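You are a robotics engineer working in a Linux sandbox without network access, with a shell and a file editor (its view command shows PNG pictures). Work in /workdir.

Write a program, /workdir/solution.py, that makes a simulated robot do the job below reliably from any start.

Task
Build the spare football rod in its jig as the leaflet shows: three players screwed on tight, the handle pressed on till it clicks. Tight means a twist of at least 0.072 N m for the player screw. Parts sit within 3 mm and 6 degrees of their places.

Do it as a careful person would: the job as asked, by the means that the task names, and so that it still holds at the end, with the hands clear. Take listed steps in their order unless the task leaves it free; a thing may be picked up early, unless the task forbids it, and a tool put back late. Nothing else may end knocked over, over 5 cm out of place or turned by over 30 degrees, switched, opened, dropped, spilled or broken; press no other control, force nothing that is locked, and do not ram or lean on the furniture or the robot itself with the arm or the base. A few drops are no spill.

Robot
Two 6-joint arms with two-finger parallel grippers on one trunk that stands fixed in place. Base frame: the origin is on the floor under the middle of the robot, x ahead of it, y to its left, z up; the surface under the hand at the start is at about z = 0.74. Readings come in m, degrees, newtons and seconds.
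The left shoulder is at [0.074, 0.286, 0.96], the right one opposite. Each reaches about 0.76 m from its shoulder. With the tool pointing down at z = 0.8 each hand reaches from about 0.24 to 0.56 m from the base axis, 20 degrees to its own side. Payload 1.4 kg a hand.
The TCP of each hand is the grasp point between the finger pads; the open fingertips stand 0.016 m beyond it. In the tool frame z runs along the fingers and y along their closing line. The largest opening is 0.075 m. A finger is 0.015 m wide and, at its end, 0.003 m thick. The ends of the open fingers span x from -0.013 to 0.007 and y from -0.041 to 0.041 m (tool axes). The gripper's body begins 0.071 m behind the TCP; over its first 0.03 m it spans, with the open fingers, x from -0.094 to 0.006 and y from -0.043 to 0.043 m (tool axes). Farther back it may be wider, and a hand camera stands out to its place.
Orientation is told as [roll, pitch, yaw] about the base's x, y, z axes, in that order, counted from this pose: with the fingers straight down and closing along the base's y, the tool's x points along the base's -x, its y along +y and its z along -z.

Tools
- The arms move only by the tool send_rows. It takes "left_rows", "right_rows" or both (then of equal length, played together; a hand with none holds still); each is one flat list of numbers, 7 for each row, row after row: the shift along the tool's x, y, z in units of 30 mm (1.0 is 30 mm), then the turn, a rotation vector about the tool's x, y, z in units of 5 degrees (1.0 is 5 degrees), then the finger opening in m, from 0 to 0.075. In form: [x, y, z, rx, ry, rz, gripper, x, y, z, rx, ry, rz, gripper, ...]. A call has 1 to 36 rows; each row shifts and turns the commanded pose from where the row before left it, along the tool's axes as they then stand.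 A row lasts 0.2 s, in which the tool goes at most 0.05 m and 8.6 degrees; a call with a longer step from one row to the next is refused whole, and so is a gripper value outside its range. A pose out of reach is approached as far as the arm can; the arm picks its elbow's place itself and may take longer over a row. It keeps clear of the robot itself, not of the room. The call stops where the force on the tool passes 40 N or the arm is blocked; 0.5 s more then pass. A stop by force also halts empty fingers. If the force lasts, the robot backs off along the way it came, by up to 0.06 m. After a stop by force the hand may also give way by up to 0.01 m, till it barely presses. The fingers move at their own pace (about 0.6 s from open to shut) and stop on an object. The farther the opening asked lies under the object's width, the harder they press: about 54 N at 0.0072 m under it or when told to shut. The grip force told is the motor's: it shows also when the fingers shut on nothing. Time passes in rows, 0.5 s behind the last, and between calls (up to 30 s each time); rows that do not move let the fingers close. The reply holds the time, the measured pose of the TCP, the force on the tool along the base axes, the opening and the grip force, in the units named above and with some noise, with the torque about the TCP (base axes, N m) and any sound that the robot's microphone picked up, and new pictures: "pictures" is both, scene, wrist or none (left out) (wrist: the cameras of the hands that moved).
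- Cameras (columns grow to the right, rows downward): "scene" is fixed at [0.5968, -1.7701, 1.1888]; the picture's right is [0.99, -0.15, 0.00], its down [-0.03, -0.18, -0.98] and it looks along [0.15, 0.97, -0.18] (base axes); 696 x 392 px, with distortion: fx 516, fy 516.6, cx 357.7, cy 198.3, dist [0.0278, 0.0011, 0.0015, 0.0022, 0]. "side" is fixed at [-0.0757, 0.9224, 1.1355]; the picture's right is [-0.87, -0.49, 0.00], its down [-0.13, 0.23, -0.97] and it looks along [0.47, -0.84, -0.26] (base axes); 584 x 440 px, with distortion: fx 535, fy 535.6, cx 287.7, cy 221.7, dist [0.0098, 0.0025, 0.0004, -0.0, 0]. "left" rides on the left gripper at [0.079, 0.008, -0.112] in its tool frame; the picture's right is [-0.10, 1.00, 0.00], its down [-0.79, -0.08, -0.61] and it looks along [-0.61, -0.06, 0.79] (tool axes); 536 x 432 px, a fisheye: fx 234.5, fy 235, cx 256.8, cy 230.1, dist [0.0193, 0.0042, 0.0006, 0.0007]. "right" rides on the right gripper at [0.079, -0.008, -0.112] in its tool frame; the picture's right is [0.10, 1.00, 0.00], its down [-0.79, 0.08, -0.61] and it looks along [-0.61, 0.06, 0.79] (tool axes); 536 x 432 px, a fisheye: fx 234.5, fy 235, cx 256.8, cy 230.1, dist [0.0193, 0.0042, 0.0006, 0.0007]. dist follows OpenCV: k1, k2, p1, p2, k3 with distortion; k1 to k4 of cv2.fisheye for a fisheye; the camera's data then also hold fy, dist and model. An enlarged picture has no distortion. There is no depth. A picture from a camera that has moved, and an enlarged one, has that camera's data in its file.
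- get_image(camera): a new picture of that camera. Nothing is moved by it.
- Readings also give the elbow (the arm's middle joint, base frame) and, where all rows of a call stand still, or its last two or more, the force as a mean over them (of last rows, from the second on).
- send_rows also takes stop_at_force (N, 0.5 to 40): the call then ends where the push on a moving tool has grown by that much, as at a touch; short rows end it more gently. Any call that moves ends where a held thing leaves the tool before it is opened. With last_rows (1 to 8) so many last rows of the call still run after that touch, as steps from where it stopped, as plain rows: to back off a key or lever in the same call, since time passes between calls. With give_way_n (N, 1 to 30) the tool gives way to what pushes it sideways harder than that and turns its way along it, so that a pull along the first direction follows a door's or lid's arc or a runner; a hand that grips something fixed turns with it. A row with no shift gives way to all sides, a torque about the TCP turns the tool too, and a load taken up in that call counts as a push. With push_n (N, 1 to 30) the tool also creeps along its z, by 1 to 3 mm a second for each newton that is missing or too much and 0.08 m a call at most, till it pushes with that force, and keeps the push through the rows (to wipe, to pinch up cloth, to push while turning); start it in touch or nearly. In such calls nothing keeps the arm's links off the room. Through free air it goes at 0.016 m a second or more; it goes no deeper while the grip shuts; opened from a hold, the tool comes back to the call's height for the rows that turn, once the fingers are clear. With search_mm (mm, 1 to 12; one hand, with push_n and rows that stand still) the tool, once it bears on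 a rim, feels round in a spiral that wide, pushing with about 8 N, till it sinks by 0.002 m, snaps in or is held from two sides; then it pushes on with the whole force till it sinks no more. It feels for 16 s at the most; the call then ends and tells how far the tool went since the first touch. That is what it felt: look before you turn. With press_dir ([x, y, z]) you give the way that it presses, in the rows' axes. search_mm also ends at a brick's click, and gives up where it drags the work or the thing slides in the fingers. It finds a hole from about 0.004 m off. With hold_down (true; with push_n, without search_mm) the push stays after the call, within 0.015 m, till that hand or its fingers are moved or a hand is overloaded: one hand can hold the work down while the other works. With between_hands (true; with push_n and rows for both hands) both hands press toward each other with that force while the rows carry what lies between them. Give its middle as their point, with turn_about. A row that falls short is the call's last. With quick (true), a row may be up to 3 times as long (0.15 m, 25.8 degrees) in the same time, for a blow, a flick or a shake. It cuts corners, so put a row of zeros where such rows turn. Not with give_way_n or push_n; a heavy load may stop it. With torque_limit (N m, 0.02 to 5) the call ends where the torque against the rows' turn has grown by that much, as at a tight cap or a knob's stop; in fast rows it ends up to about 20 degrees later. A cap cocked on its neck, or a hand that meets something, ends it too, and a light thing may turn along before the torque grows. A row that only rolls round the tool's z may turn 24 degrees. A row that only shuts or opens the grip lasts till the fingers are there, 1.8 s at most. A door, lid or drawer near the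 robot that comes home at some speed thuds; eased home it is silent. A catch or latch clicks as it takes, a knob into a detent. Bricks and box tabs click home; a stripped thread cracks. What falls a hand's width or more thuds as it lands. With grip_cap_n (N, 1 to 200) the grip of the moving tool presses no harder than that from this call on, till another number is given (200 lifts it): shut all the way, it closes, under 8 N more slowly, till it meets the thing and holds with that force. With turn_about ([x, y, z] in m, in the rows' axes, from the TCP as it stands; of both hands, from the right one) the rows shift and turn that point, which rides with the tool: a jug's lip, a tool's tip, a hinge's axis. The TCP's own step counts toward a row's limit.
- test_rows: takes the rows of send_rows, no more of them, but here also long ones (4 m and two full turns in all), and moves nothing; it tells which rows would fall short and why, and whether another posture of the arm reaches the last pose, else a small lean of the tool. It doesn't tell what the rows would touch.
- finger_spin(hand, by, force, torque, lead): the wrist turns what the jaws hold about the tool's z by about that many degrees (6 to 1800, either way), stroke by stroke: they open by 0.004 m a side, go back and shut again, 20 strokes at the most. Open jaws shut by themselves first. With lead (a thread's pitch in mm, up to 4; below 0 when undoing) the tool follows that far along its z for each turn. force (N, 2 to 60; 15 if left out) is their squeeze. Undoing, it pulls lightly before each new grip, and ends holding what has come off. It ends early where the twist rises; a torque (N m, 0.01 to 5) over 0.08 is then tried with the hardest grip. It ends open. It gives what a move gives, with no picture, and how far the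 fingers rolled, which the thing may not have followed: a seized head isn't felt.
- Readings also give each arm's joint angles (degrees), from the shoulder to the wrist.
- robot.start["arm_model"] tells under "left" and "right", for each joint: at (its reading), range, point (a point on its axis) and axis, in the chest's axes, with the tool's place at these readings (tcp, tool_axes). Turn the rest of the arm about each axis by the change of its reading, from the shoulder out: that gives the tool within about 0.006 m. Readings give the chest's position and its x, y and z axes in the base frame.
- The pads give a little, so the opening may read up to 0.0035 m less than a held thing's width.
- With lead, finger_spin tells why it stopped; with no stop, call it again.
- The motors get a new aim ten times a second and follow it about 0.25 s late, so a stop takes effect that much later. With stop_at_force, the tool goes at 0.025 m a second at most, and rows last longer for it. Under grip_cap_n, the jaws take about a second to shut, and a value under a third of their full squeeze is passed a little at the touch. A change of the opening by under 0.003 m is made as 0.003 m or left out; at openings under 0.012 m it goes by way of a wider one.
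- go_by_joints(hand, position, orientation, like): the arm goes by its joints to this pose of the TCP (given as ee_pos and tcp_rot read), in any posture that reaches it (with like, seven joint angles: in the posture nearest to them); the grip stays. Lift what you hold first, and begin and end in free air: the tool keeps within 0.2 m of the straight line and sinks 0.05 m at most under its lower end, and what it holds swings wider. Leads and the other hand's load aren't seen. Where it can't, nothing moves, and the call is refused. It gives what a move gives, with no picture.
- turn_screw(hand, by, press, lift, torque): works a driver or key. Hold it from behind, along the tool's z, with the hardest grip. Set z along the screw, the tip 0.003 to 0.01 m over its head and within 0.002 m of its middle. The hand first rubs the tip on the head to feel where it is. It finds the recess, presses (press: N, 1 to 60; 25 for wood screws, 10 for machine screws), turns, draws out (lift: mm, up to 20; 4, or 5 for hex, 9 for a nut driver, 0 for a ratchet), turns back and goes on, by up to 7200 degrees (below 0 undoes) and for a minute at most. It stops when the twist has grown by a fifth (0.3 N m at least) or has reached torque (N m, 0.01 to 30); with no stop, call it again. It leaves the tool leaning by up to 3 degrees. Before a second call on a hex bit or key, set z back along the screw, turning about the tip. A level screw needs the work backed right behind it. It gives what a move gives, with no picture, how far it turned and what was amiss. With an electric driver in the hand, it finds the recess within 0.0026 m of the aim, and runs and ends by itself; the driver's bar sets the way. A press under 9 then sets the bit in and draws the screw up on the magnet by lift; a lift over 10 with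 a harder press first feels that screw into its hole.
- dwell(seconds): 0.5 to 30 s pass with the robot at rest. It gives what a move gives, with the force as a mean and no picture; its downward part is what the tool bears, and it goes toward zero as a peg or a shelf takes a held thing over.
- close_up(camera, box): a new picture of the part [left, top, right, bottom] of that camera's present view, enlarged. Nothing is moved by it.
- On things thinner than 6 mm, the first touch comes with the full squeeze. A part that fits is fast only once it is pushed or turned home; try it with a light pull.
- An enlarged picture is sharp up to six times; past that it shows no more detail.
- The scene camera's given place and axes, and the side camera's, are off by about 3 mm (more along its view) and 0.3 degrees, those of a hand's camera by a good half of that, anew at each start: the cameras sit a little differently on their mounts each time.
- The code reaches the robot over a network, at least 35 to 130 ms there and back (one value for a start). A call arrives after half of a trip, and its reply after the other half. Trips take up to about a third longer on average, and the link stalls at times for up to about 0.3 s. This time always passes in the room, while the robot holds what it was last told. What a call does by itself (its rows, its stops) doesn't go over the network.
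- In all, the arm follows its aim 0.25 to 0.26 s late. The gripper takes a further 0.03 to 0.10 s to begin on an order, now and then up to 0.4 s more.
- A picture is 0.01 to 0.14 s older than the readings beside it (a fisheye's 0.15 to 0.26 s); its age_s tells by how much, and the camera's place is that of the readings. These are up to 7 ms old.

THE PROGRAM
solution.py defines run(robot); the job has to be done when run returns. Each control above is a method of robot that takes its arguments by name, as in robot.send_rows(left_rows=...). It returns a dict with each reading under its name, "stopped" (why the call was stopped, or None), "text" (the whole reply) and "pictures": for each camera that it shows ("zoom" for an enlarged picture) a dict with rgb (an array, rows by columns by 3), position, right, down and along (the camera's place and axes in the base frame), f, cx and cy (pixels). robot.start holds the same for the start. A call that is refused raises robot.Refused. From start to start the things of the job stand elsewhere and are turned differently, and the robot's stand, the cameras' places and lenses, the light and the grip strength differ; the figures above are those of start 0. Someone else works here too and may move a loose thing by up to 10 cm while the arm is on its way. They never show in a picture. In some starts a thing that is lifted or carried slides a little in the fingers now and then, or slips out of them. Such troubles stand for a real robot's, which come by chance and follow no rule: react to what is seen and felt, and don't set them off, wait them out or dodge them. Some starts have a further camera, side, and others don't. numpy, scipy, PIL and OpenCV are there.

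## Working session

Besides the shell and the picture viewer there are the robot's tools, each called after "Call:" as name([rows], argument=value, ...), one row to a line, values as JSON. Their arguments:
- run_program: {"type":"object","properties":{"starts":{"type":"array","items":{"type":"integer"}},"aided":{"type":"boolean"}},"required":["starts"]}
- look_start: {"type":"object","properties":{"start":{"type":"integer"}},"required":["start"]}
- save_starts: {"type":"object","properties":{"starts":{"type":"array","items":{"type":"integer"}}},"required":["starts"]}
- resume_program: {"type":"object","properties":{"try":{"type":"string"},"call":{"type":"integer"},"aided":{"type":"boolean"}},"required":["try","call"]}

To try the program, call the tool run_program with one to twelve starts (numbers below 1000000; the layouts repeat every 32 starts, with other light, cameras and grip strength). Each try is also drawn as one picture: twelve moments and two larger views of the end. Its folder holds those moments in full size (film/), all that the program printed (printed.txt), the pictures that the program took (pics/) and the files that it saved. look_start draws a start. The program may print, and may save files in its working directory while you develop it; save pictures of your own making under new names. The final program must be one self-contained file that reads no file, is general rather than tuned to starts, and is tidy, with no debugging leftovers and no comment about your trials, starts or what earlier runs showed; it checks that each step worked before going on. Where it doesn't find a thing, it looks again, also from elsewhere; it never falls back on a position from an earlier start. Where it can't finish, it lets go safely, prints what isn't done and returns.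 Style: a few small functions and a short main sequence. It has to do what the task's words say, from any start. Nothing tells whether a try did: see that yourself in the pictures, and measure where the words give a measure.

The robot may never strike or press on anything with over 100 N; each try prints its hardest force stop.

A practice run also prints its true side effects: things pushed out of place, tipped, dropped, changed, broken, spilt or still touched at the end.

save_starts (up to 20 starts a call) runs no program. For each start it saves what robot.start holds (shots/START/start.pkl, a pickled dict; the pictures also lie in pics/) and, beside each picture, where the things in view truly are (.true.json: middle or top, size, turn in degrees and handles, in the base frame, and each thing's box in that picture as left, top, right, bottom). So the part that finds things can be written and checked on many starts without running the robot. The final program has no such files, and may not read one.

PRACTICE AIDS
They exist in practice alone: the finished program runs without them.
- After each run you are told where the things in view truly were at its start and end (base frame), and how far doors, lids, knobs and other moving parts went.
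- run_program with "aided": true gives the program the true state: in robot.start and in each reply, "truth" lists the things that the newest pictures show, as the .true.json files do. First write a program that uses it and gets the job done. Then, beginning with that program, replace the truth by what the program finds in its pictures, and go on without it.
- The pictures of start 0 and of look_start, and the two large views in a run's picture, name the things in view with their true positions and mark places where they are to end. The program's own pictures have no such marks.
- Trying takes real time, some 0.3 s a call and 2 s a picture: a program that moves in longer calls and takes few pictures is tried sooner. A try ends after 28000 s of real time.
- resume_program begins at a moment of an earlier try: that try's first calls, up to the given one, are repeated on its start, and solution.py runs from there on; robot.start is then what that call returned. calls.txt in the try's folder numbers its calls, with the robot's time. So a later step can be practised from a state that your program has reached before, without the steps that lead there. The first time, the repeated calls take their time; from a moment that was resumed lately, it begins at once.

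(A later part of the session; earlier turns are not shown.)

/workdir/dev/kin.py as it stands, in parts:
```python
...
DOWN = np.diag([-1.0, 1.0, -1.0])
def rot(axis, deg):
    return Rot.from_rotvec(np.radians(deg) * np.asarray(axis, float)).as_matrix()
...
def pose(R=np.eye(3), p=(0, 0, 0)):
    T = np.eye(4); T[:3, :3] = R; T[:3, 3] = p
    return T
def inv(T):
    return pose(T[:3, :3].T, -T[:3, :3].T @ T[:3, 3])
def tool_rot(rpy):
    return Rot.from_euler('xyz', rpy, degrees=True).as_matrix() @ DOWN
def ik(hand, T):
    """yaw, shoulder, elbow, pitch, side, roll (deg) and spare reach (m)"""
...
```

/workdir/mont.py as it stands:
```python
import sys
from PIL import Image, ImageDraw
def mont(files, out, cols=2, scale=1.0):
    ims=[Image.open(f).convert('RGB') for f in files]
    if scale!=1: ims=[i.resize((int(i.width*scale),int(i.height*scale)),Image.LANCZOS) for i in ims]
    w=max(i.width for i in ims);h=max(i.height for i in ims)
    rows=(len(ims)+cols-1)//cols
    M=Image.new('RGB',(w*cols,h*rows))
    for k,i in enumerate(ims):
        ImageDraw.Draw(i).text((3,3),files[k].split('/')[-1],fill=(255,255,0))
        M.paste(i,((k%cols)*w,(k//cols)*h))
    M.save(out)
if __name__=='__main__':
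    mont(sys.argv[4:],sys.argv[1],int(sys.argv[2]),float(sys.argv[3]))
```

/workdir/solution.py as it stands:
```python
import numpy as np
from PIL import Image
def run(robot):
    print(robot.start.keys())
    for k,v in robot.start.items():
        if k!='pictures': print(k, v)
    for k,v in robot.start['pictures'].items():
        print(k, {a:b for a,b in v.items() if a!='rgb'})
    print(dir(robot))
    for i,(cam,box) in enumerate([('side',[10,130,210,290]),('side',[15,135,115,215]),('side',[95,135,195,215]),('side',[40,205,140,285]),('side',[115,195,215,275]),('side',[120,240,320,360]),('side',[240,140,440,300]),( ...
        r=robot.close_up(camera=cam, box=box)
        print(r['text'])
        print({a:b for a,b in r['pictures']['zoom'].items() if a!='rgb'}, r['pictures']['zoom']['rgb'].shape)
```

View /tmp/a.png

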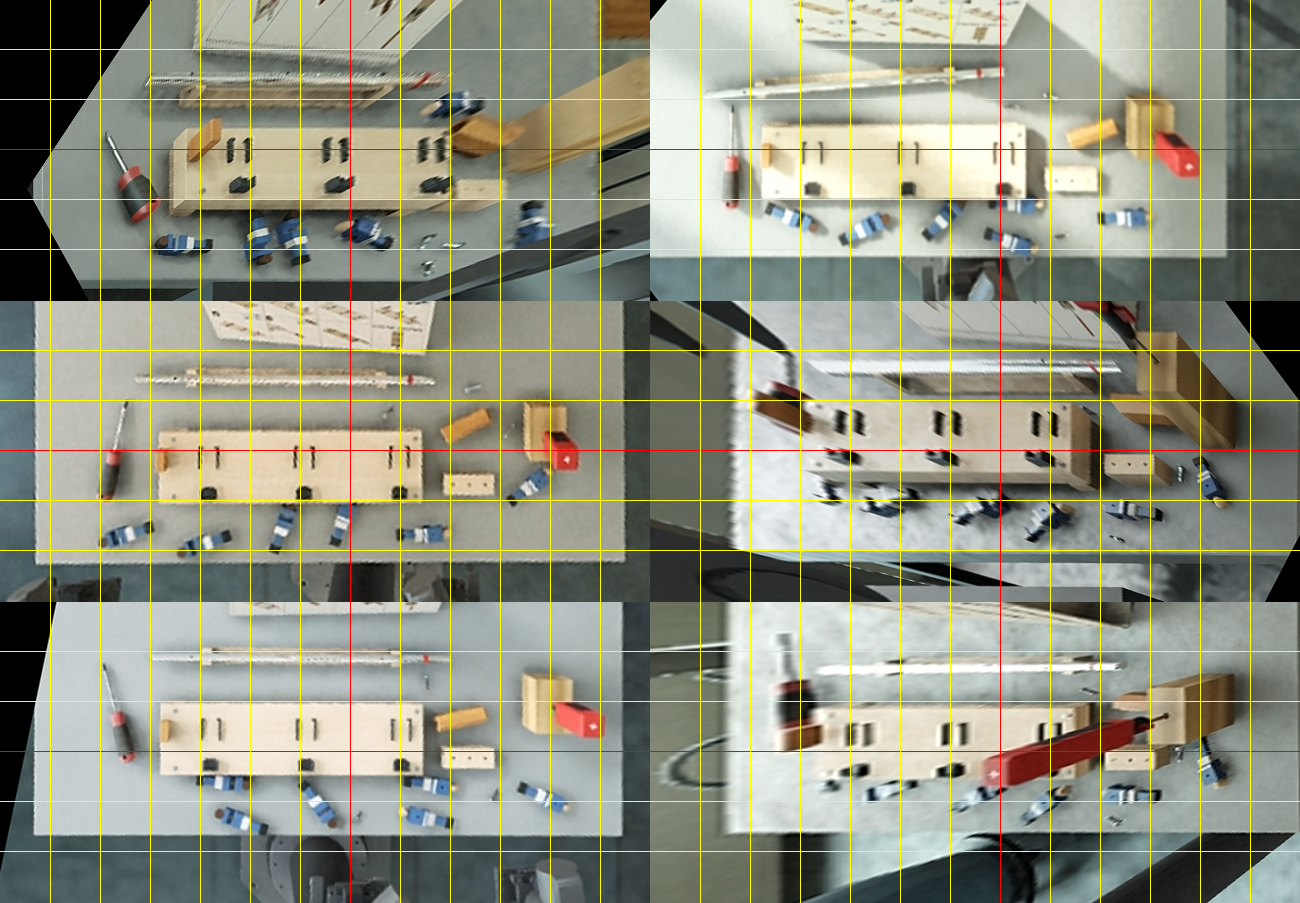

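```bash
cd /workdir; cat > dev/mv.py <<'E'
import pickle,time
np.set_printoptions(precision=4,suppress=True,linewidth=200)
class Arm:
    def __init__(s, robot, hand):
        s.robot, s.hand = robot, hand
        s.take(robot.start); s.cmd = s.T.copy(); s.grip = 0.075
    def take(s, r):
        s.r = r
        s.T = pose(tool_rot(r[s.hand + '_tcp_rot']), r[s.hand + '_ee_pos'])
    def rows(s, T, grip, step=0.04, turn=7.5):
        d = inv(s.cmd) @ T
        rv = Rot.from_matrix(d[:3, :3]).as_rotvec()
        n = int(max(1, np.ceil(np.linalg.norm(d[:3, 3]) / step), np.ceil(np.degrees(np.linalg.norm(rv)) / turn)))
        out = []
        for k in range(n):
            out += list(Rot.from_rotvec(rv * k / n).as_matrix().T @ d[:3, 3] / n / 0.03) + list(np.degrees(rv) / n / 5) + [grip]
        return [float(v) for v in out]
    def move(s, T, grip=None, step=0.04, turn=7.5, **kw):
        if grip is not None: s.grip = grip
        r = s.robot.send_rows(**{s.hand + '_rows': s.rows(T, s.grip, step, turn)}, **kw)
        s.cmd = T.copy(); s.take(r)
        d = s.T @ inv(T)
        print(s.hand, 'cmd', T[:3, 3], 'err mm', (s.T[:3, 3] - T[:3, 3]) * 1000, 'rot', np.degrees(Rot.from_matrix(d[:3, :3]).as_rotvec()).round(1), 'F', r[s.hand + '_force'], r[s.hand + '_torque'], r[s.hand + '_grip_width'], r['stopped'], r['clock'])
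        return r
def tool(p, yaw=0, tilt=0):
    return pose(rot(Z, yaw) @ rot(Y, -tilt) @ DOWN, p)
E
cat > dev/e1.py <<'E'
def run(robot):
    L, R = Arm(robot, 'left'), Arm(robot, 'right')
    log = []
    def shots(a, boxes):
        log.append(robot.get_image(camera=a.hand))
        for b in boxes:
            r = robot.close_up(camera=a.hand, box=b); log.append(r)
        print(r['text'])
    mid = [[167,110,347,255]]
    for k in range(3): L.move(L.cmd)
    L.move(tool([0.40,0.23,0.92],0,0)); L.move(L.cmd); L.move(L.cmd)
    shots(L, mid)
    L.move(tool([0.50,0.23,0.83],0,5)); L.move(L.cmd)
    shots(L, mid+[[187,150,327,262]])
    L.move(tool([0.50,0.23,0.83],0,-15)); L.move(L.cmd)
    shots(L, mid)
    L.move(tool([0.47,0.23,0.83],-70,10)); L.move(L.cmd)
    shots(L, mid)
    L.move(tool([0.36,0.304,0.85],0,0));L.move(tool([0.36,0.304,0.79],0,0))
    shots(L, mid)
    L.move(tool([0.334,0.33,0.79],70,0))
    shots(L, mid)
    L.move(tool([0.40,0.30,0.95],0,0))
    R.move(tool([0.38,-0.09,0.88],0,0));R.move(tool([0.38,-0.09,0.79],0,0))
    shots(R, mid)
    R.move(tool([0.36,-0.225,0.79],0,0))
    shots(R, mid+[[212,150,302,222]])
    R.move(tool([0.46,-0.29,0.80],0,0))
    shots(R, mid)
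    R.move(tool([0.55,-0.28,0.83],0,20))
    shots(R, mid)
    R.move(tool([0.55,-0.25,0.84],-80,20))
    shots(R, mid)
    R.move(tool([0.45,-0.25,0.92],0,30))
    R.move(tool([0.64,-0.13,0.83],0,35))
    shots(R, mid)
    for k in range(3): R.move(R.cmd, grip=[0.03,0.01,0][k]); shots(R,[[212,194,302,266]])
    pickle.dump(log, open('log.pkl','wb'))
E
cat dev/kin.py dev/mv.py dev/e1.py > solution.py
```

```text
(no output)
```

Call:
run_program(starts=[0], aided=true)

```text
start 0: the program ran to its end; ended at 43 s after 59 calls; force stops 0; side effects: none; picture: runs/003_start0/film.png
truly, at the start (base frame, m): drilled steel rod middle [0.651, 0.099, 0.762], turned 90.0 degrees; player back half middle [0.334, 0.304, 0.749], turned -5.0 degrees; player front half middle [0.36, -0.09, 0.747], turned -23.0 degrees; player back half middle [0.346, 0.144, 0.749], turned 101.0 degrees; player front half middle [0.631, -0.278, 0.747], turned 2.0 degrees; player back half middle [0.348, 0.067, 0.749], turned -78.0 degrees; player front half middle [0.373, -0.443, 0.747], turned 83.0 degrees; player screw middle [0.344, -0.223, 0.743], turned -136.0 degrees; player screw middle [0.288, -0.232, 0.743], turned -94.0 degrees; player screw middle [0.339, -0.278, 0.743], turned 148.0 degrees; rod handle middle [0.548, -0.288, 0.756], turned -107.0 degrees; screw block middle [0.435, -0.29, 0.75], turned -90.0 degrees; electric cross screwdriver middle [0.55, -0.441, 0.899], turned 0.0 degrees; electric cross screwdriver shaft middle [0.55, -0.44, 0.795], turned to -0.0 degrees (shut 0.0, open 360.0); tool block middle [0.55, -0.44, 0.775], turned 0.0 degrees
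truly, at the end (base frame, m): drilled steel rod middle [0.651, 0.099, 0.762], turned 90.0 degrees; player back half middle [0.327, 0.304, 0.749], turned 34.0 degrees; player front half middle [0.36, -0.09, 0.747], turned -23.0 degrees; player back half middle [0.346, 0.144, 0.749], turned 101.0 degrees; player front half middle [0.631, -0.278, 0.747], turned 2.0 degrees; player back half middle [0.348, 0.067, 0.749], turned -78.0 degrees; player front half middle [0.373, -0.443, 0.747], turned 83.0 degrees; player screw middle [0.344, -0.223, 0.743], turned -136.0 degrees; player screw middle [0.288, -0.232, 0.743], turned -94.0 degrees; player screw middle [0.339, -0.278, 0.743], turned 148.0 degrees; rod handle middle [0.548, -0.288, 0.756], turned -107.0 degrees; cross screwdriver middle [0.481, 0.425, 0.755], turned 21.0 degrees; rod rest middle [0.651, 0.099, 0.751], turned -90.0 degrees; spare rod leaflet middle [0.835, 0.05, 0.873], turned -95.0 degrees; screw block middle [0.435, -0.29, 0.75], turned -90.0 degrees; electric cross screwdriver shaft middle [0.55, -0.44, 0.795], turned to -0.0 degrees (shut 0.0, open 360.0)
truly, parts that move: electric cross screwdriver shaft turns from 0 (shut) to 360 (open) degrees: -0 at the start, -0 to -0 on the way, -0 at the end; way bar (green end pushed in: it drives in; red: o slides from -5 (shut) to 5 (open) mm: 5 at the start, 5 to 5 on the way, 5 at the end
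as an f, cx and cy of its own
left cmd [0.36  0.304 0.85 ] err mm [ -0.5  -1.3 -18.6] rot [-0.3 -6.7 -0.7] F [2.7, -0.8, -0.7] [-0.01, -0.07, -0.03] 0.075 None 16.8
left cmd [0.36  0.304 0.79 ] err mm [  7.3  -0.4 -13.2] rot [-0.3 -7.3 -0.6] F [0.9, -1.0, 2.2] [0.01, 0.04, 0.04] 0.075 None 17.8
2.59 times; it has an f, cx and cy of its own
left cmd [0.334 0.33  0.79 ] err mm [ 11.2   3.1 -18.5] rot [ 0.7 -7.8 -0.4] F [4.2, 0.6, 0.8] [0.01, 0.12, -0.11] 0.0749 None 20.6
2.59 times; it has an f, cx and cy of its own
left cmd [0.4  0.3  0.95] err mm [-16.   -0.6 -14.4] rot [-0.4 -6.9  0.6] F [0.7, 0.1, -1.0] [-0.02, 0.0, 0.06] 0.075 None 23.4
right cmd [ 0.38 -0.09  0.88] err mm [-2.5 -1.6  3.7] rot [ 0.4 -0.2  0.1] F [-4.7, -3.0, -1.3] [0.03, -0.03, 0.02] 0.075 None 25.4
right cmd [ 0.38 -0.09  0.79] err mm [3.2 1.7 4.9] rot [ 0.7 -0.6  0. ] F [1.4, 0.2, 1.9] [0.01, 0.05, -0.05] 0.075 None 26.6
2.59 times; it has an f, cx and cy of its own
right cmd [ 0.36  -0.225  0.79 ] err mm [-1.1  2.4 -2.5] rot [-0.1  0.8 -0.4] F [4.3, 1.1, -2.1] [-0.02, 0.05, -0.01] 0.075 None 28.2
5.67 times; it has an f, cx and cy of its own
right cmd [ 0.46 -0.29  0.8 ] err mm [-0.3  0.9  3.2] rot [-0.  -0.8 -0.4] F [-5.9, 0.3, -0.1] [0.02, -0.03, -0.03] 0.075 None 29.6
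2.59 times; it has an f, cx and cy of its own
right cmd [ 0.55 -0.28  0.83] err mm [-7.  -2.1 -5. ] rot [0.  1.3 0. ] F [1.2, -0.4, -1.1] [0.0, 0.01, -0.01] 0.075 None 31.0
2.59 times; it has an f, cx and cy of its own
right cmd [ 0.55 -0.25  0.84] err mm [ 0.  -2.   3.7] rot [ 0.5 -0.4  0.5] F [-5.4, -1.2, -0.5] [0.02, -0.01, 0.03] 0.075 None 34.0
2.59 times; it has an f, cx and cy of its own
right cmd [ 0.45 -0.25  0.92] err mm [-0.3  0.  -4.3] rot [-0.1  0.6 -0.3] F [3.1, 1.0, 0.8] [0.01, 0.08, -0.05] 0.075 None 37.0
right cmd [ 0.64 -0.13  0.83] err mm [ 0.4 -2.   3.8] rot [ 0.2 -0.5  0.4] F [-10.1, -3.7, 0.2] [0.02, -0.03, 0.03] 0.075 None 39.0
2.59 times; it has an f, cx and cy of its own
right cmd [ 0.64 -0.13  0.83] err mm [ 0.6 -1.9  3.6] rot [ 0.2 -0.5  0.2] F [-4.2, -1.5, 0.4] [0.0, -0.04, 0.07] 0.0304 None 40.4
5.85 times; it has an f, cx and cy of its own
right cmd [ 0.64 -0.13  0.83] err mm [ 0.4 -1.8  3.7] rot [ 0.2 -0.5  0.3] F [-3.5, -1.6, 0.5] [0.01, -0.01, -0.01] 0.0104 None 41.6
5.85 times; it has an f, cx and cy of its own
right cmd [ 0.64 -0.13  0.83] err mm [ 0.6 -2.   3.8] rot [ 0.2 -0.5  0.3] F [-1.0, -0.8, 0.7] [0.01, -0.01, -0.01] 0.0 None 42.8
5.85 times; it has an f, cx and cy of its own
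```

```bash
cd /workdir; ls runs/002*/ runs/002*/pics | grep -v json | tr '\n' ' '; cat runs/002*/printed.txt
```

```text
ls: cannot access 'runs/002*/': No such file or directory
ls: cannot access 'runs/002*/pics': No such file or directory
cat: 'runs/002*/printed.txt': No such file or directory
```

```bash
cd /workdir; ls runs/003*/ runs/003*/pics | grep -v json | tr '\n' ' '; head -20 runs/003*/printed.txt; python3 mont.py /tmp/a.png 3 1 $(ls runs/003*/pics/*zoom.png | head -9);  python3 mont.py /tmp/b.png 3 1 $(ls runs/003*/pics/*zoom.png | tail -n +10)
```

```text
runs/003_start0/: calls.txt film film.png log.pkl pics printed.txt solution.py  runs/003_start0/pics: 000_left.png 000_right.png 000_scene.png 000_side.png 008_left.png 009_zoom.png 012_left.png 013_zoom.png 014_zoom.png 017_left.png 018_zoom.png 022_left.png 023_zoom.png 026_left.png 027_zoom.png 030_left.png 031_zoom.png 036_right.png 037_zoom.png 039_right.png 040_zoom.png 041_zoom.png 043_right.png 044_zoom.png 046_right.png 047_zoom.png 050_right.png 051_zoom.png 054_right.png 056_zoom.png 058_right.png 059_zoom.png 061_right.png 062_zoom.png 064_right.png 065_zoom.png left cmd [0.2708 0.0435 0.9797] err mm [0.2 0.1 0. ] rot [0. 0. 0.] F [1.3, 1.1, 0.9] [0.0, 0.01, 0.0] 0.075 None 0.8
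left cmd [0.2708 0.0435 0.9797] err mm [0.2 0.1 0. ] rot [0. 0. 0.] F [-0.1, -0.3, 0.1] [-0.02, 0.03, 0.04] 0.075 None 1.6
left cmd [0.2708 0.0435 0.9797] err mm [0.2 0.1 0. ] rot [0. 0. 0.] F [0.5, -0.5, 0.2] [0.01, 0.0, -0.01] 0.075 None 2.4
left cmd [0.4  0.23 0.92] err mm [-3.1  2.2  3. ] rot [ 0.7 -0.2  0.2] F [-5.4, 0.7, -0.1] [0.06, -0.02, 0.03] 0.075 None 4.2
left cmd [0.4  0.23 0.92] err mm [-2.9  2.5  3.1] rot [ 0.7 -0.2  0.3] F [-2.8, -0.2, -0.4] [0.05, -0.02, 0.0] 0.075 None 5.0
left cmd [0.4  0.23 0.92] err mm [-2.8  2.5  3.1] rot [ 0.7 -0.2  0.3] F [-3.2, 0.0, -0.9] [0.07, 0.04, 0.02] 0.075 None 5.8
2.59 times; it has an f, cx and cy of its own
left cmd [0.5  0.23 0.83] err mm [-2.6 -2.1  5.4] rot [ 0.2  0.3 -0.2] F [-5.9, 1.0, -0.3] [-0.05, 0.0, 0.05] 0.075 None 7.4
left cmd [0.5  0.23 0.83] err mm [-2.3 -2.1  5.6] rot [ 0.2  0.2 -0.2] F [-4.0, 0.5, 0.1] [0.0, 0.05, 0.04] 0.075 None 8.2
3.58 times; it has an f, cx and cy of its own
left cmd [0.5  0.23 0.83] err mm [ 1.9 -1.   7. ] rot [ 0.5 -8.1 -0.1] F [3.7, -2.1, 0.9] [0.05, 0.03, 0.03] 0.075 None 9.6
left cmd [0.5  0.23 0.83] err mm [ 0.9 -0.7  5.9] rot [ 0.5 -7.8 -0.1] F [2.2, 0.0, 0.3] [0.1, 0.01, 0.04] 0.075 None 10.4
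2.59 times; it has an f, cx and cy of its own
left cmd [0.47 0.23 0.83] err mm [-1.9  2.4 -8.2] rot [ 0.4 -6.3  0.5] F [3.7, -0.1, -0.8] [0.03, 0.06, 0.07] 0.075 None 13.2
left cmd [0.47 0.23 0.83] err mm [-2.1  2.2 -8.4] rot [ 0.5 -6.3  0.5] F [3.5, -0.7, -1.3] [0.02, 0.06, 0.04] 0.075 None 14.0
2.59 times; it has an f, cx and cy of its own
left cmd [0.36  0.304 0.85 ] err mm [ -0.5  -1.3 -18.6] rot [-0.3 -6.7 -0.7] F [2.7, -0.8, -0.7] [-0.01, -0.07, -0.03] 0.075 None 16.8
left cmd [0.36  0.304 0.79 ] err mm [  7.3  -0.4 -13.2] rot [-0.3 -7.3 -0.6] F [0.9, -1.0, 2.2] [0.01, 0.04, 0.04] 0.075 None 17.8
2.59 times; it has an f, cx and cy of its own
left cmd [0.334 0.33  0.79 ] err mm [ 11.2   3.1 -18.5] rot [ 0.7 -7.8 -0.4] F [4.2, 0.6, 0.8] [0.01, 0.12, -0.11] 0.0749 None 20.6
```

View /tmp/a.png

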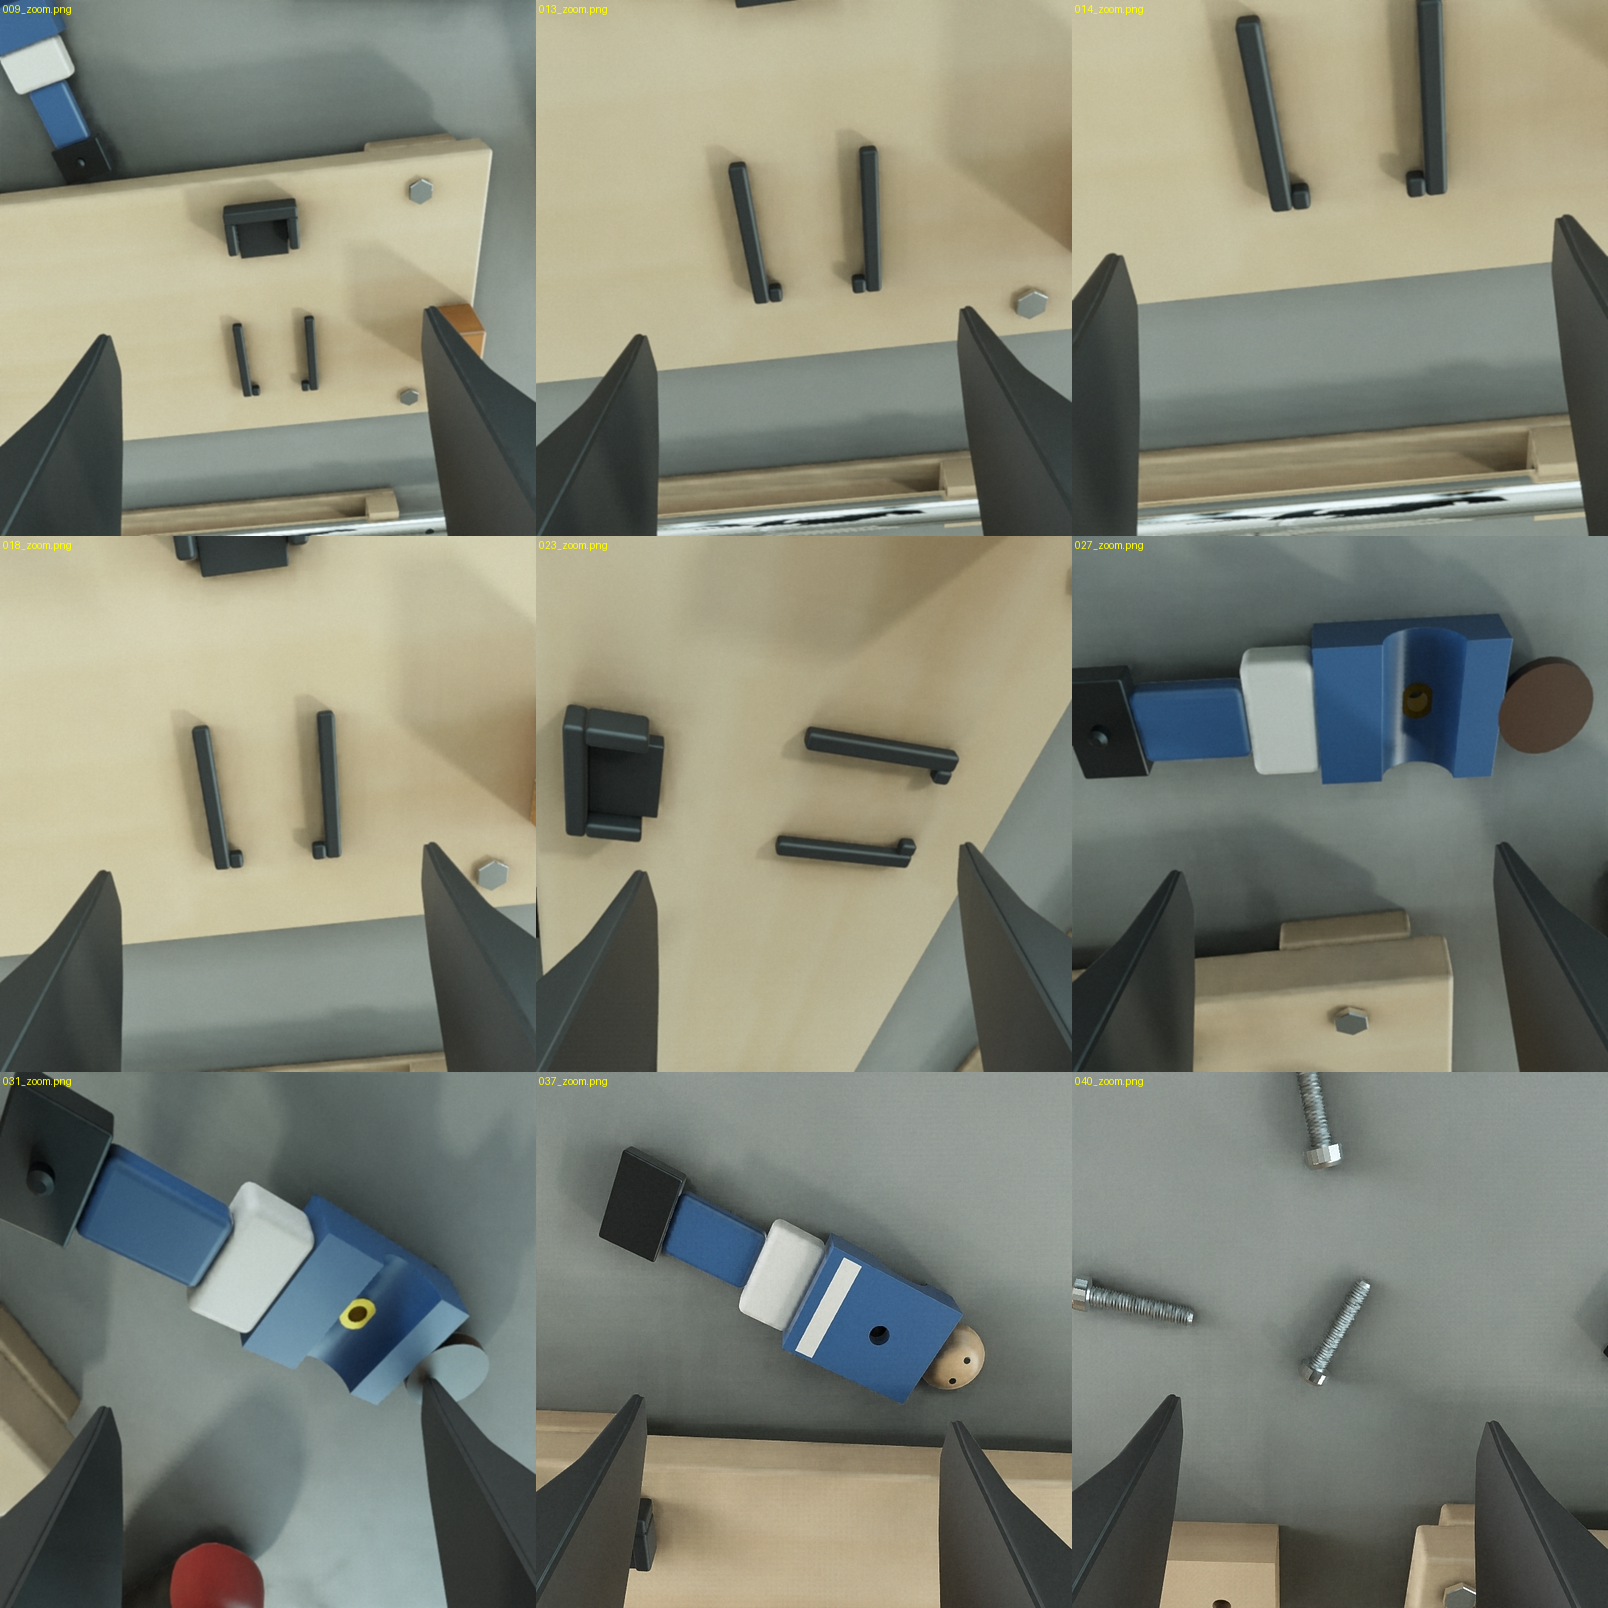

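View /tmp/b.png

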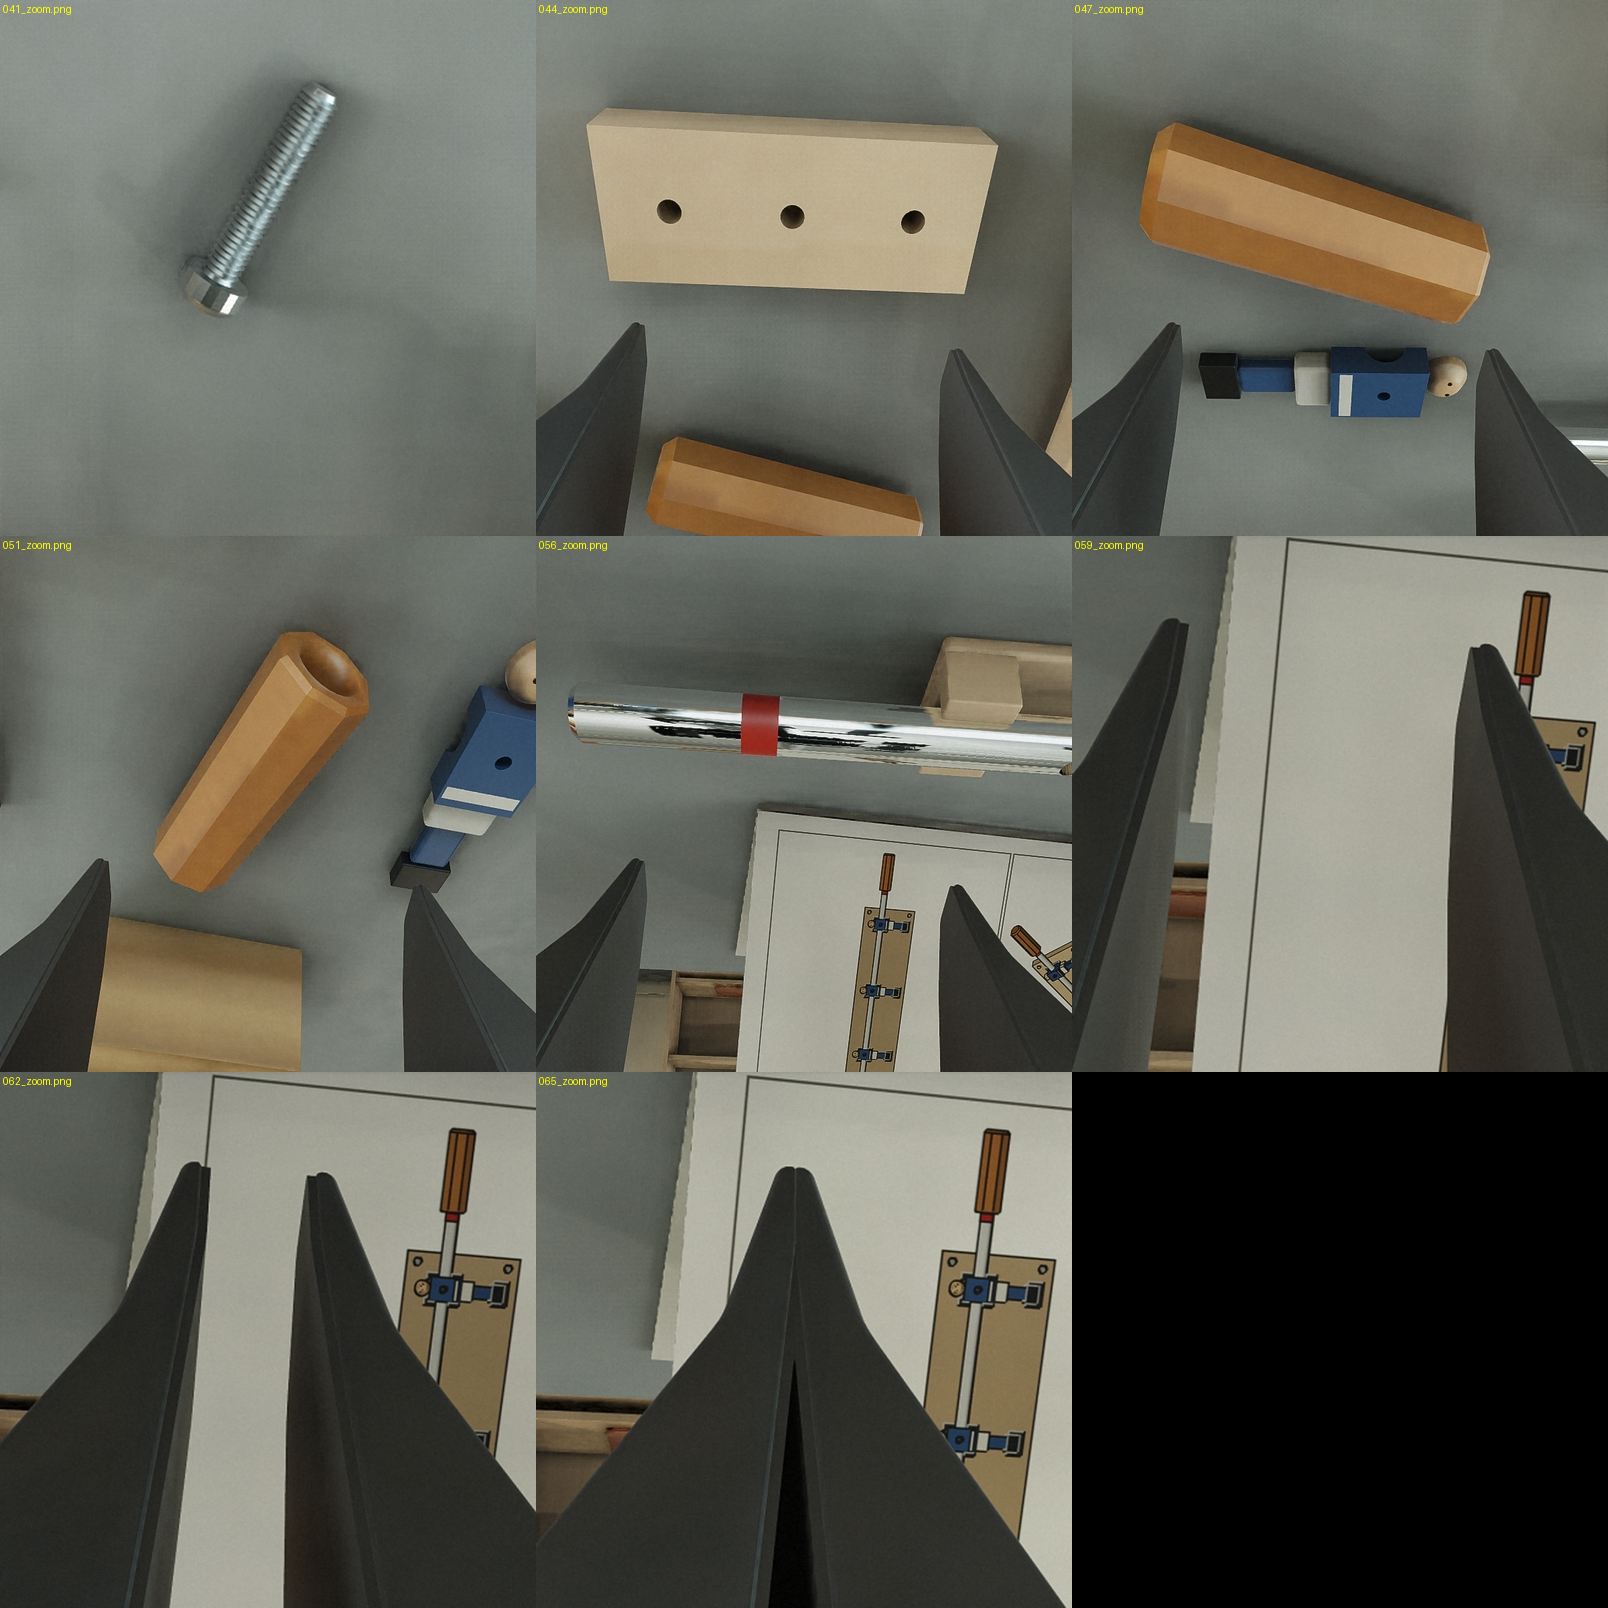

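```bash
cd /workdir
cat > dev/e2.py <<'E'
def aim(r, cam, P, half):
    p = r['pictures'][cam]; d = np.asarray(P) - p['position']
    c = np.array([d @ p['right'], d @ p['down'], d @ p['along']])
    if p['model'] == 'fisheye':
        n = np.hypot(*c[:2]); uv = c[:2] / n * np.arctan2(n, c[2]) * p['f']
    else: uv = c[:2] / c[2] * p['f']
    uv += (p['cx'], p['cy'])
    return [int(v) for v in (uv[0] - half, uv[1] - half * .75, uv[0] + half, uv[1] + half * .75)]
def run(robot):
    L, R = Arm(robot, 'left'), Arm(robot, 'right')
    log = []
    y0 = 0.19
    for P in ([0.48,y0+.23,.77],[0.48,y0,.77],[0.48,y0-.19,.77],[0.63,y0+.3,.76],[0.63,y0+.1,.76],[0.63,y0-.12,.76]):
        for cam in ('side','scene'):
            log.append(('fixed', robot.close_up(camera=cam, box=aim(robot.start, cam, P, 50))))
    def look(a, P, tag, half=100):
        cam = a.T @ pose(np.array([[-.1,-.79,-.61],[1,-.08,-.06],[0,-.61,.79]]) if a.hand=='left' else np.array([[.1,-.79,-.61],[1,.08,.06],[0,-.61,.79]]), (0.079,0,-0.112))
        p = dict(position=cam[:3,3], right=cam[:3,0], down=cam[:3,1], along=cam[:3,2], model='fisheye', f=234.5, cx=256.8, cy=230.1)
        r = robot.close_up(camera=a.hand, box=aim({'pictures':{'c':p}}, 'c', P, half))
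        log.append((tag, r, a.r, a.cmd.copy()))
    R.move(tool([0.30,-0.2,0.98],0,0))
    N = np.array([0.465, y0, 0.77])
    L.move(tool([0.45,y0,0.90],0,10))
    for p,yaw,tilt in [((.45,0,.88),0,10),((.49,0,.83),0,10),((.49,0,.83),0,25),((.49,0,.83),0,40),((.49,0,.83),30,20),((.48,0.02,.83),60,20),((.47,0.02,.83),90,10),((.47,0.02,.83),90,-20),((.47,0,.83),45,0),((.47,0,.83),-30,10),((.47,-.02,.83),-60,10),((.46,-.02,.83),-90,10),((.46,-.02,.83),-90,30),((.46,-.02,.83),-120,10),((.44,0,.85),-60,-10),((.40,0,.85),0,-15),((.40,0,.92),0,0),((.49,0,.83),0,10)]:
        T = tool(np.array(p)+[0,y0,0],yaw,tilt); q,sp = ik('left',T)
        if sp<0.002 or abs(q[3])>86 or abs(q[5])>116: print('skip',p,yaw,tilt,q,sp); continue
        L.move(T, pictures=None) if False else L.move(T)
        look(L, N, 'big')
    base = L.cmd.copy()
    for ax in range(3):
        for d in (1,2,4,6,8,10,8,6,4,2,0,-2,-4,-8,0):
            T = base.copy(); T[ax,3] += d/1000
            L.move(T); print('    ', L.r['left_joint angles'], ik('left',T)[0].round(1))
            look(L, N, 'small')
    L.move(tool([0.42,0.12,0.90],-90,0), grip=0.03)
    R.move(tool([0.42,-0.06,0.90],90,35))
    for g in (0.075,0.0):
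        L.move(L.cmd, grip=g); L.move(L.cmd)
        log.append(('finger', robot.get_image(camera='right')))
    L.move(tool([0.42,0.10,0.90],0,0), grip=0.0)
    log.append(('finger', robot.get_image(camera='right')))
    look(R, [0.42,0.10,0.93], 'finger', 110)
    look(R, [0.42,0.10,0.90], 'finger', 45)
    for cam in ('side','scene'):
        log.append(('finger', robot.close_up(camera=cam, box=aim(robot.start, cam, [0.42,0.10,0.99], 70))))
    pickle.dump(log, open('log.pkl','wb'))
E
cat dev/kin.py dev/mv.py dev/e2.py > solution.py
```

```text
(no output)
```

Call:
run_program(starts=[1])

```text
start 1: the program ran to its end; ended at 91 s after 154 calls; force stops 0; side effects: none; picture: runs/004_start1/film.png
truly, at the start (base frame, m): drilled steel rod middle [0.632, 0.296, 0.762], turned 95.0 degrees; player back half middle [0.354, 0.423, 0.749], turned 157.0 degrees; player front half middle [0.304, -0.02, 0.747], turned 162.0 degrees; player back half middle [0.333, 0.276, 0.749], turned -153.0 degrees; player front half middle [0.382, -0.03, 0.747], turned 179.0 degrees; player back half middle [0.355, 0.115, 0.749], turned -135.0 degrees; player front half middle [0.355, -0.252, 0.747], turned -176.0 degrees; player screw middle [0.316, -0.123, 0.743], turned -150.0 degrees; rod handle middle [0.528, -0.181, 0.756], turned -71.0 degrees; screw block middle [0.435, -0.14, 0.75], turned -90.0 degrees; electric cross screwdriver middle [0.55, -0.291, 0.899], turned 0.0 degrees; way bar (green end pushed in: it drives in; red: o middle [0.55, -0.296, 0.848], slid to 0.005 (shut -0.005, open 0.005); electric cross screwdriver shaft middle [0.55, -0.29, 0.795], turned to -0.0 degrees (shut 0.0, open 360.0); rod rest middle [0.632,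 0.296, 0.751], turned -85.0 degrees; tool block middle [0.55, -0.29, 0.775], turned 0.0 degrees
truly, at the end (base frame, m): drilled steel rod middle [0.632, 0.296, 0.762], turned 95.0 degrees; player back half middle [0.354, 0.423, 0.749], turned 157.0 degrees; player front half middle [0.304, -0.02, 0.747], turned 162.0 degrees; player back half middle [0.333, 0.276, 0.749], turned -153.0 degrees; player front half middle [0.382, -0.03, 0.747], turned 179.0 degrees; player back half middle [0.355, 0.115, 0.749], turned -135.0 degrees; player front half middle [0.355, -0.252, 0.747], turned -176.0 degrees; player screw middle [0.599, -0.102, 0.743], turned 177.0 degrees; player screw middle [0.578, -0.019, 0.743], turned 26.0 degrees; player screw middle [0.316, -0.123, 0.743], turned -150.0 degrees; rod handle middle [0.528, -0.181, 0.756], turned -71.0 degrees; screw block middle [0.435, -0.14, 0.75], turned -90.0 degrees; electric cross screwdriver middle [0.55, -0.291, 0.899], turned 0.0 degrees; way bar (green end pushed in: it drives in; red: o middle [0.55, -0.296, 0.848], slid to 0.005 (shut -0.005, open 0.005); electric cross screwdriver shaft middle [0.55, -0.29, 0.795], turned to -0.0 degrees (shut 0.0, open 360.0); tool block middle [0.55, -0.29, 0.775], turned 0.0 degrees
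truly, parts that move: way bar (green end pushed in: it drives in; red: o slides from -5 (shut) to 5 (open) mm: 5 at the start, 5 to 5 on the way, 5 at the end; electric cross screwdriver shaft turns from 0 (shut) to 360 (open) degrees: -0 at the start, -0 to -0 on the way, -0 at the end
-0.8] [-0.02, 0.01, 0.07] 0.0752 None 69.8
     [14.1, 44.0, 0.0, 76.2, 50.6, 92.2, 14.0] [-14.   43.4  76.9  50.1   2.4 -13.8]
left cmd [0.49  0.19  0.834] err mm [-1.9 -1.5 -0.1] rot [-0.2  0.4  0.2] F [0.6, 0.0, -0.5] [0.0, 0.02, 0.06] 0.0752 None 70.7
     [14.0, 44.0, 0.0, 76.2, 50.4, 92.2, 14.0] [-14.   43.5  77.1  49.7   2.4 -13.8]
left cmd [0.49  0.19  0.832] err mm [-0.8 -1.9  1.9] rot [-0.3  0.1  0.1] F [1.2, -1.7, 0.4] [-0.02, 0.03, 0.03] 0.0752 None 71.6
     [14.1, 44.0, 0.0, 76.2, 50.1, 92.2, 14.0] [-14.   43.6  77.3  49.3   2.4 -13.8]
left cmd [0.49 0.19 0.83] err mm [ 0.4 -2.2  2.9] rot [-0.3 -0.2  0.1] F [1.1, -0.9, 1.1] [0.0, 0.06, 0.02] 0.0752 None 72.5
     [14.1, 44.1, 0.0, 76.4, 49.6, 92.2, 14.1] [-14.   43.8  77.6  49.    2.4 -13.8]
left cmd [0.49  0.19  0.828] err mm [ 0.4 -2.   4.6] rot [-0.3 -0.1  0.1] F [-3.5, 0.6, 0.1] [0.01, 0.0, 0.01] 0.0752 None 73.5
     [14.0, 44.1, 0.0, 76.4, 49.6, 92.2, 14.0] [-14.   43.9  77.8  48.6   2.4 -13.8]
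left cmd [0.49  0.19  0.826] err mm [ 2.  -2.8  6.5] rot [-0.4 -0.6  0.1] F [0.7, 0.0, 0.5] [-0.07, 0.03, 0.01] 0.0752 None 74.4
     [14.1, 44.1, 0.0, 76.4, 49.2, 92.2, 14.1] [-14.   44.1  78.   48.2   2.4 -13.8]
left cmd [0.49  0.19  0.822] err mm [ 2.6 -2.7  8.7] rot [-0.5 -0.8  0.1] F [-0.6, -0.3, 1.7] [-0.04, 0.05, 0.0] 0.0752 None 75.3
     [14.0, 44.1, 0.0, 76.8, 48.5, 92.2, 14.0] [-14.   44.4  78.4  47.5   2.4 -13.8]
left cmd [0.49 0.19 0.83] err mm [ 0.8 -2.4  1.4] rot [-0.4 -0.4  0.1] F [-1.4, -1.0, -0.1] [-0.04, -0.04, -0.01] 0.0752 None 76.2
     [14.0, 44.1, 0.0, 76.7, 49.0, 92.2, 14.0] [-14.   43.8  77.6  49.    2.4 -13.8]
left cmd [0.42 0.12 0.9 ] err mm [ 3.2  0.2 -5.5] rot [ 0.  -0.1  0.8] F [3.0, -2.1, -0.2] [0.0, -0.01, 0.04] 0.0304 None 79.5
right cmd [ 0.42 -0.06  0.9 ] err mm [-1.6 -3.7  1.2] rot [-0.4  0.1 -0.7] F [-0.2, 0.1, 0.0] [-0.11, 0.07, -0.01] 0.0752 None 82.7
left cmd [0.42 0.12 0.9 ] err mm [ 0.3  1.8 -4.9] rot [0.3 0.3 0.6] F [2.3, -1.4, -0.2] [0.0, 0.0, 0.06] 0.0752 None 84.0
left cmd [0.42 0.12 0.9 ] err mm [ 0.3  1.8 -4.9] rot [0.3 0.3 0.6] F [1.5, 0.0, 0.4] [0.01, -0.04, 0.05] 0.0752 None 84.8
left cmd [0.42 0.12 0.9 ] err mm [ 0.   1.8 -4.8] rot [0.3 0.4 0.5] F [0.7, -0.2, -0.7] [-0.01, -0.04, -0.01] 0.0 None 86.1
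left cmd [0.42 0.12 0.9 ] err mm [ 0.   1.8 -4.7] rot [0.3 0.4 0.5] F [0.1, 0.7, -0.4] [-0.02, -0.01, 0.03] 0.0 None 86.9
left cmd [0.42 0.1  0.9 ] err mm [-0.2 -2.   1.9] rot [-0.2 -0.5 -0.6] F [2.1, -1.1, 1.2] [-0.01, -0.02, -0.01] 0.0 None 90.1
```

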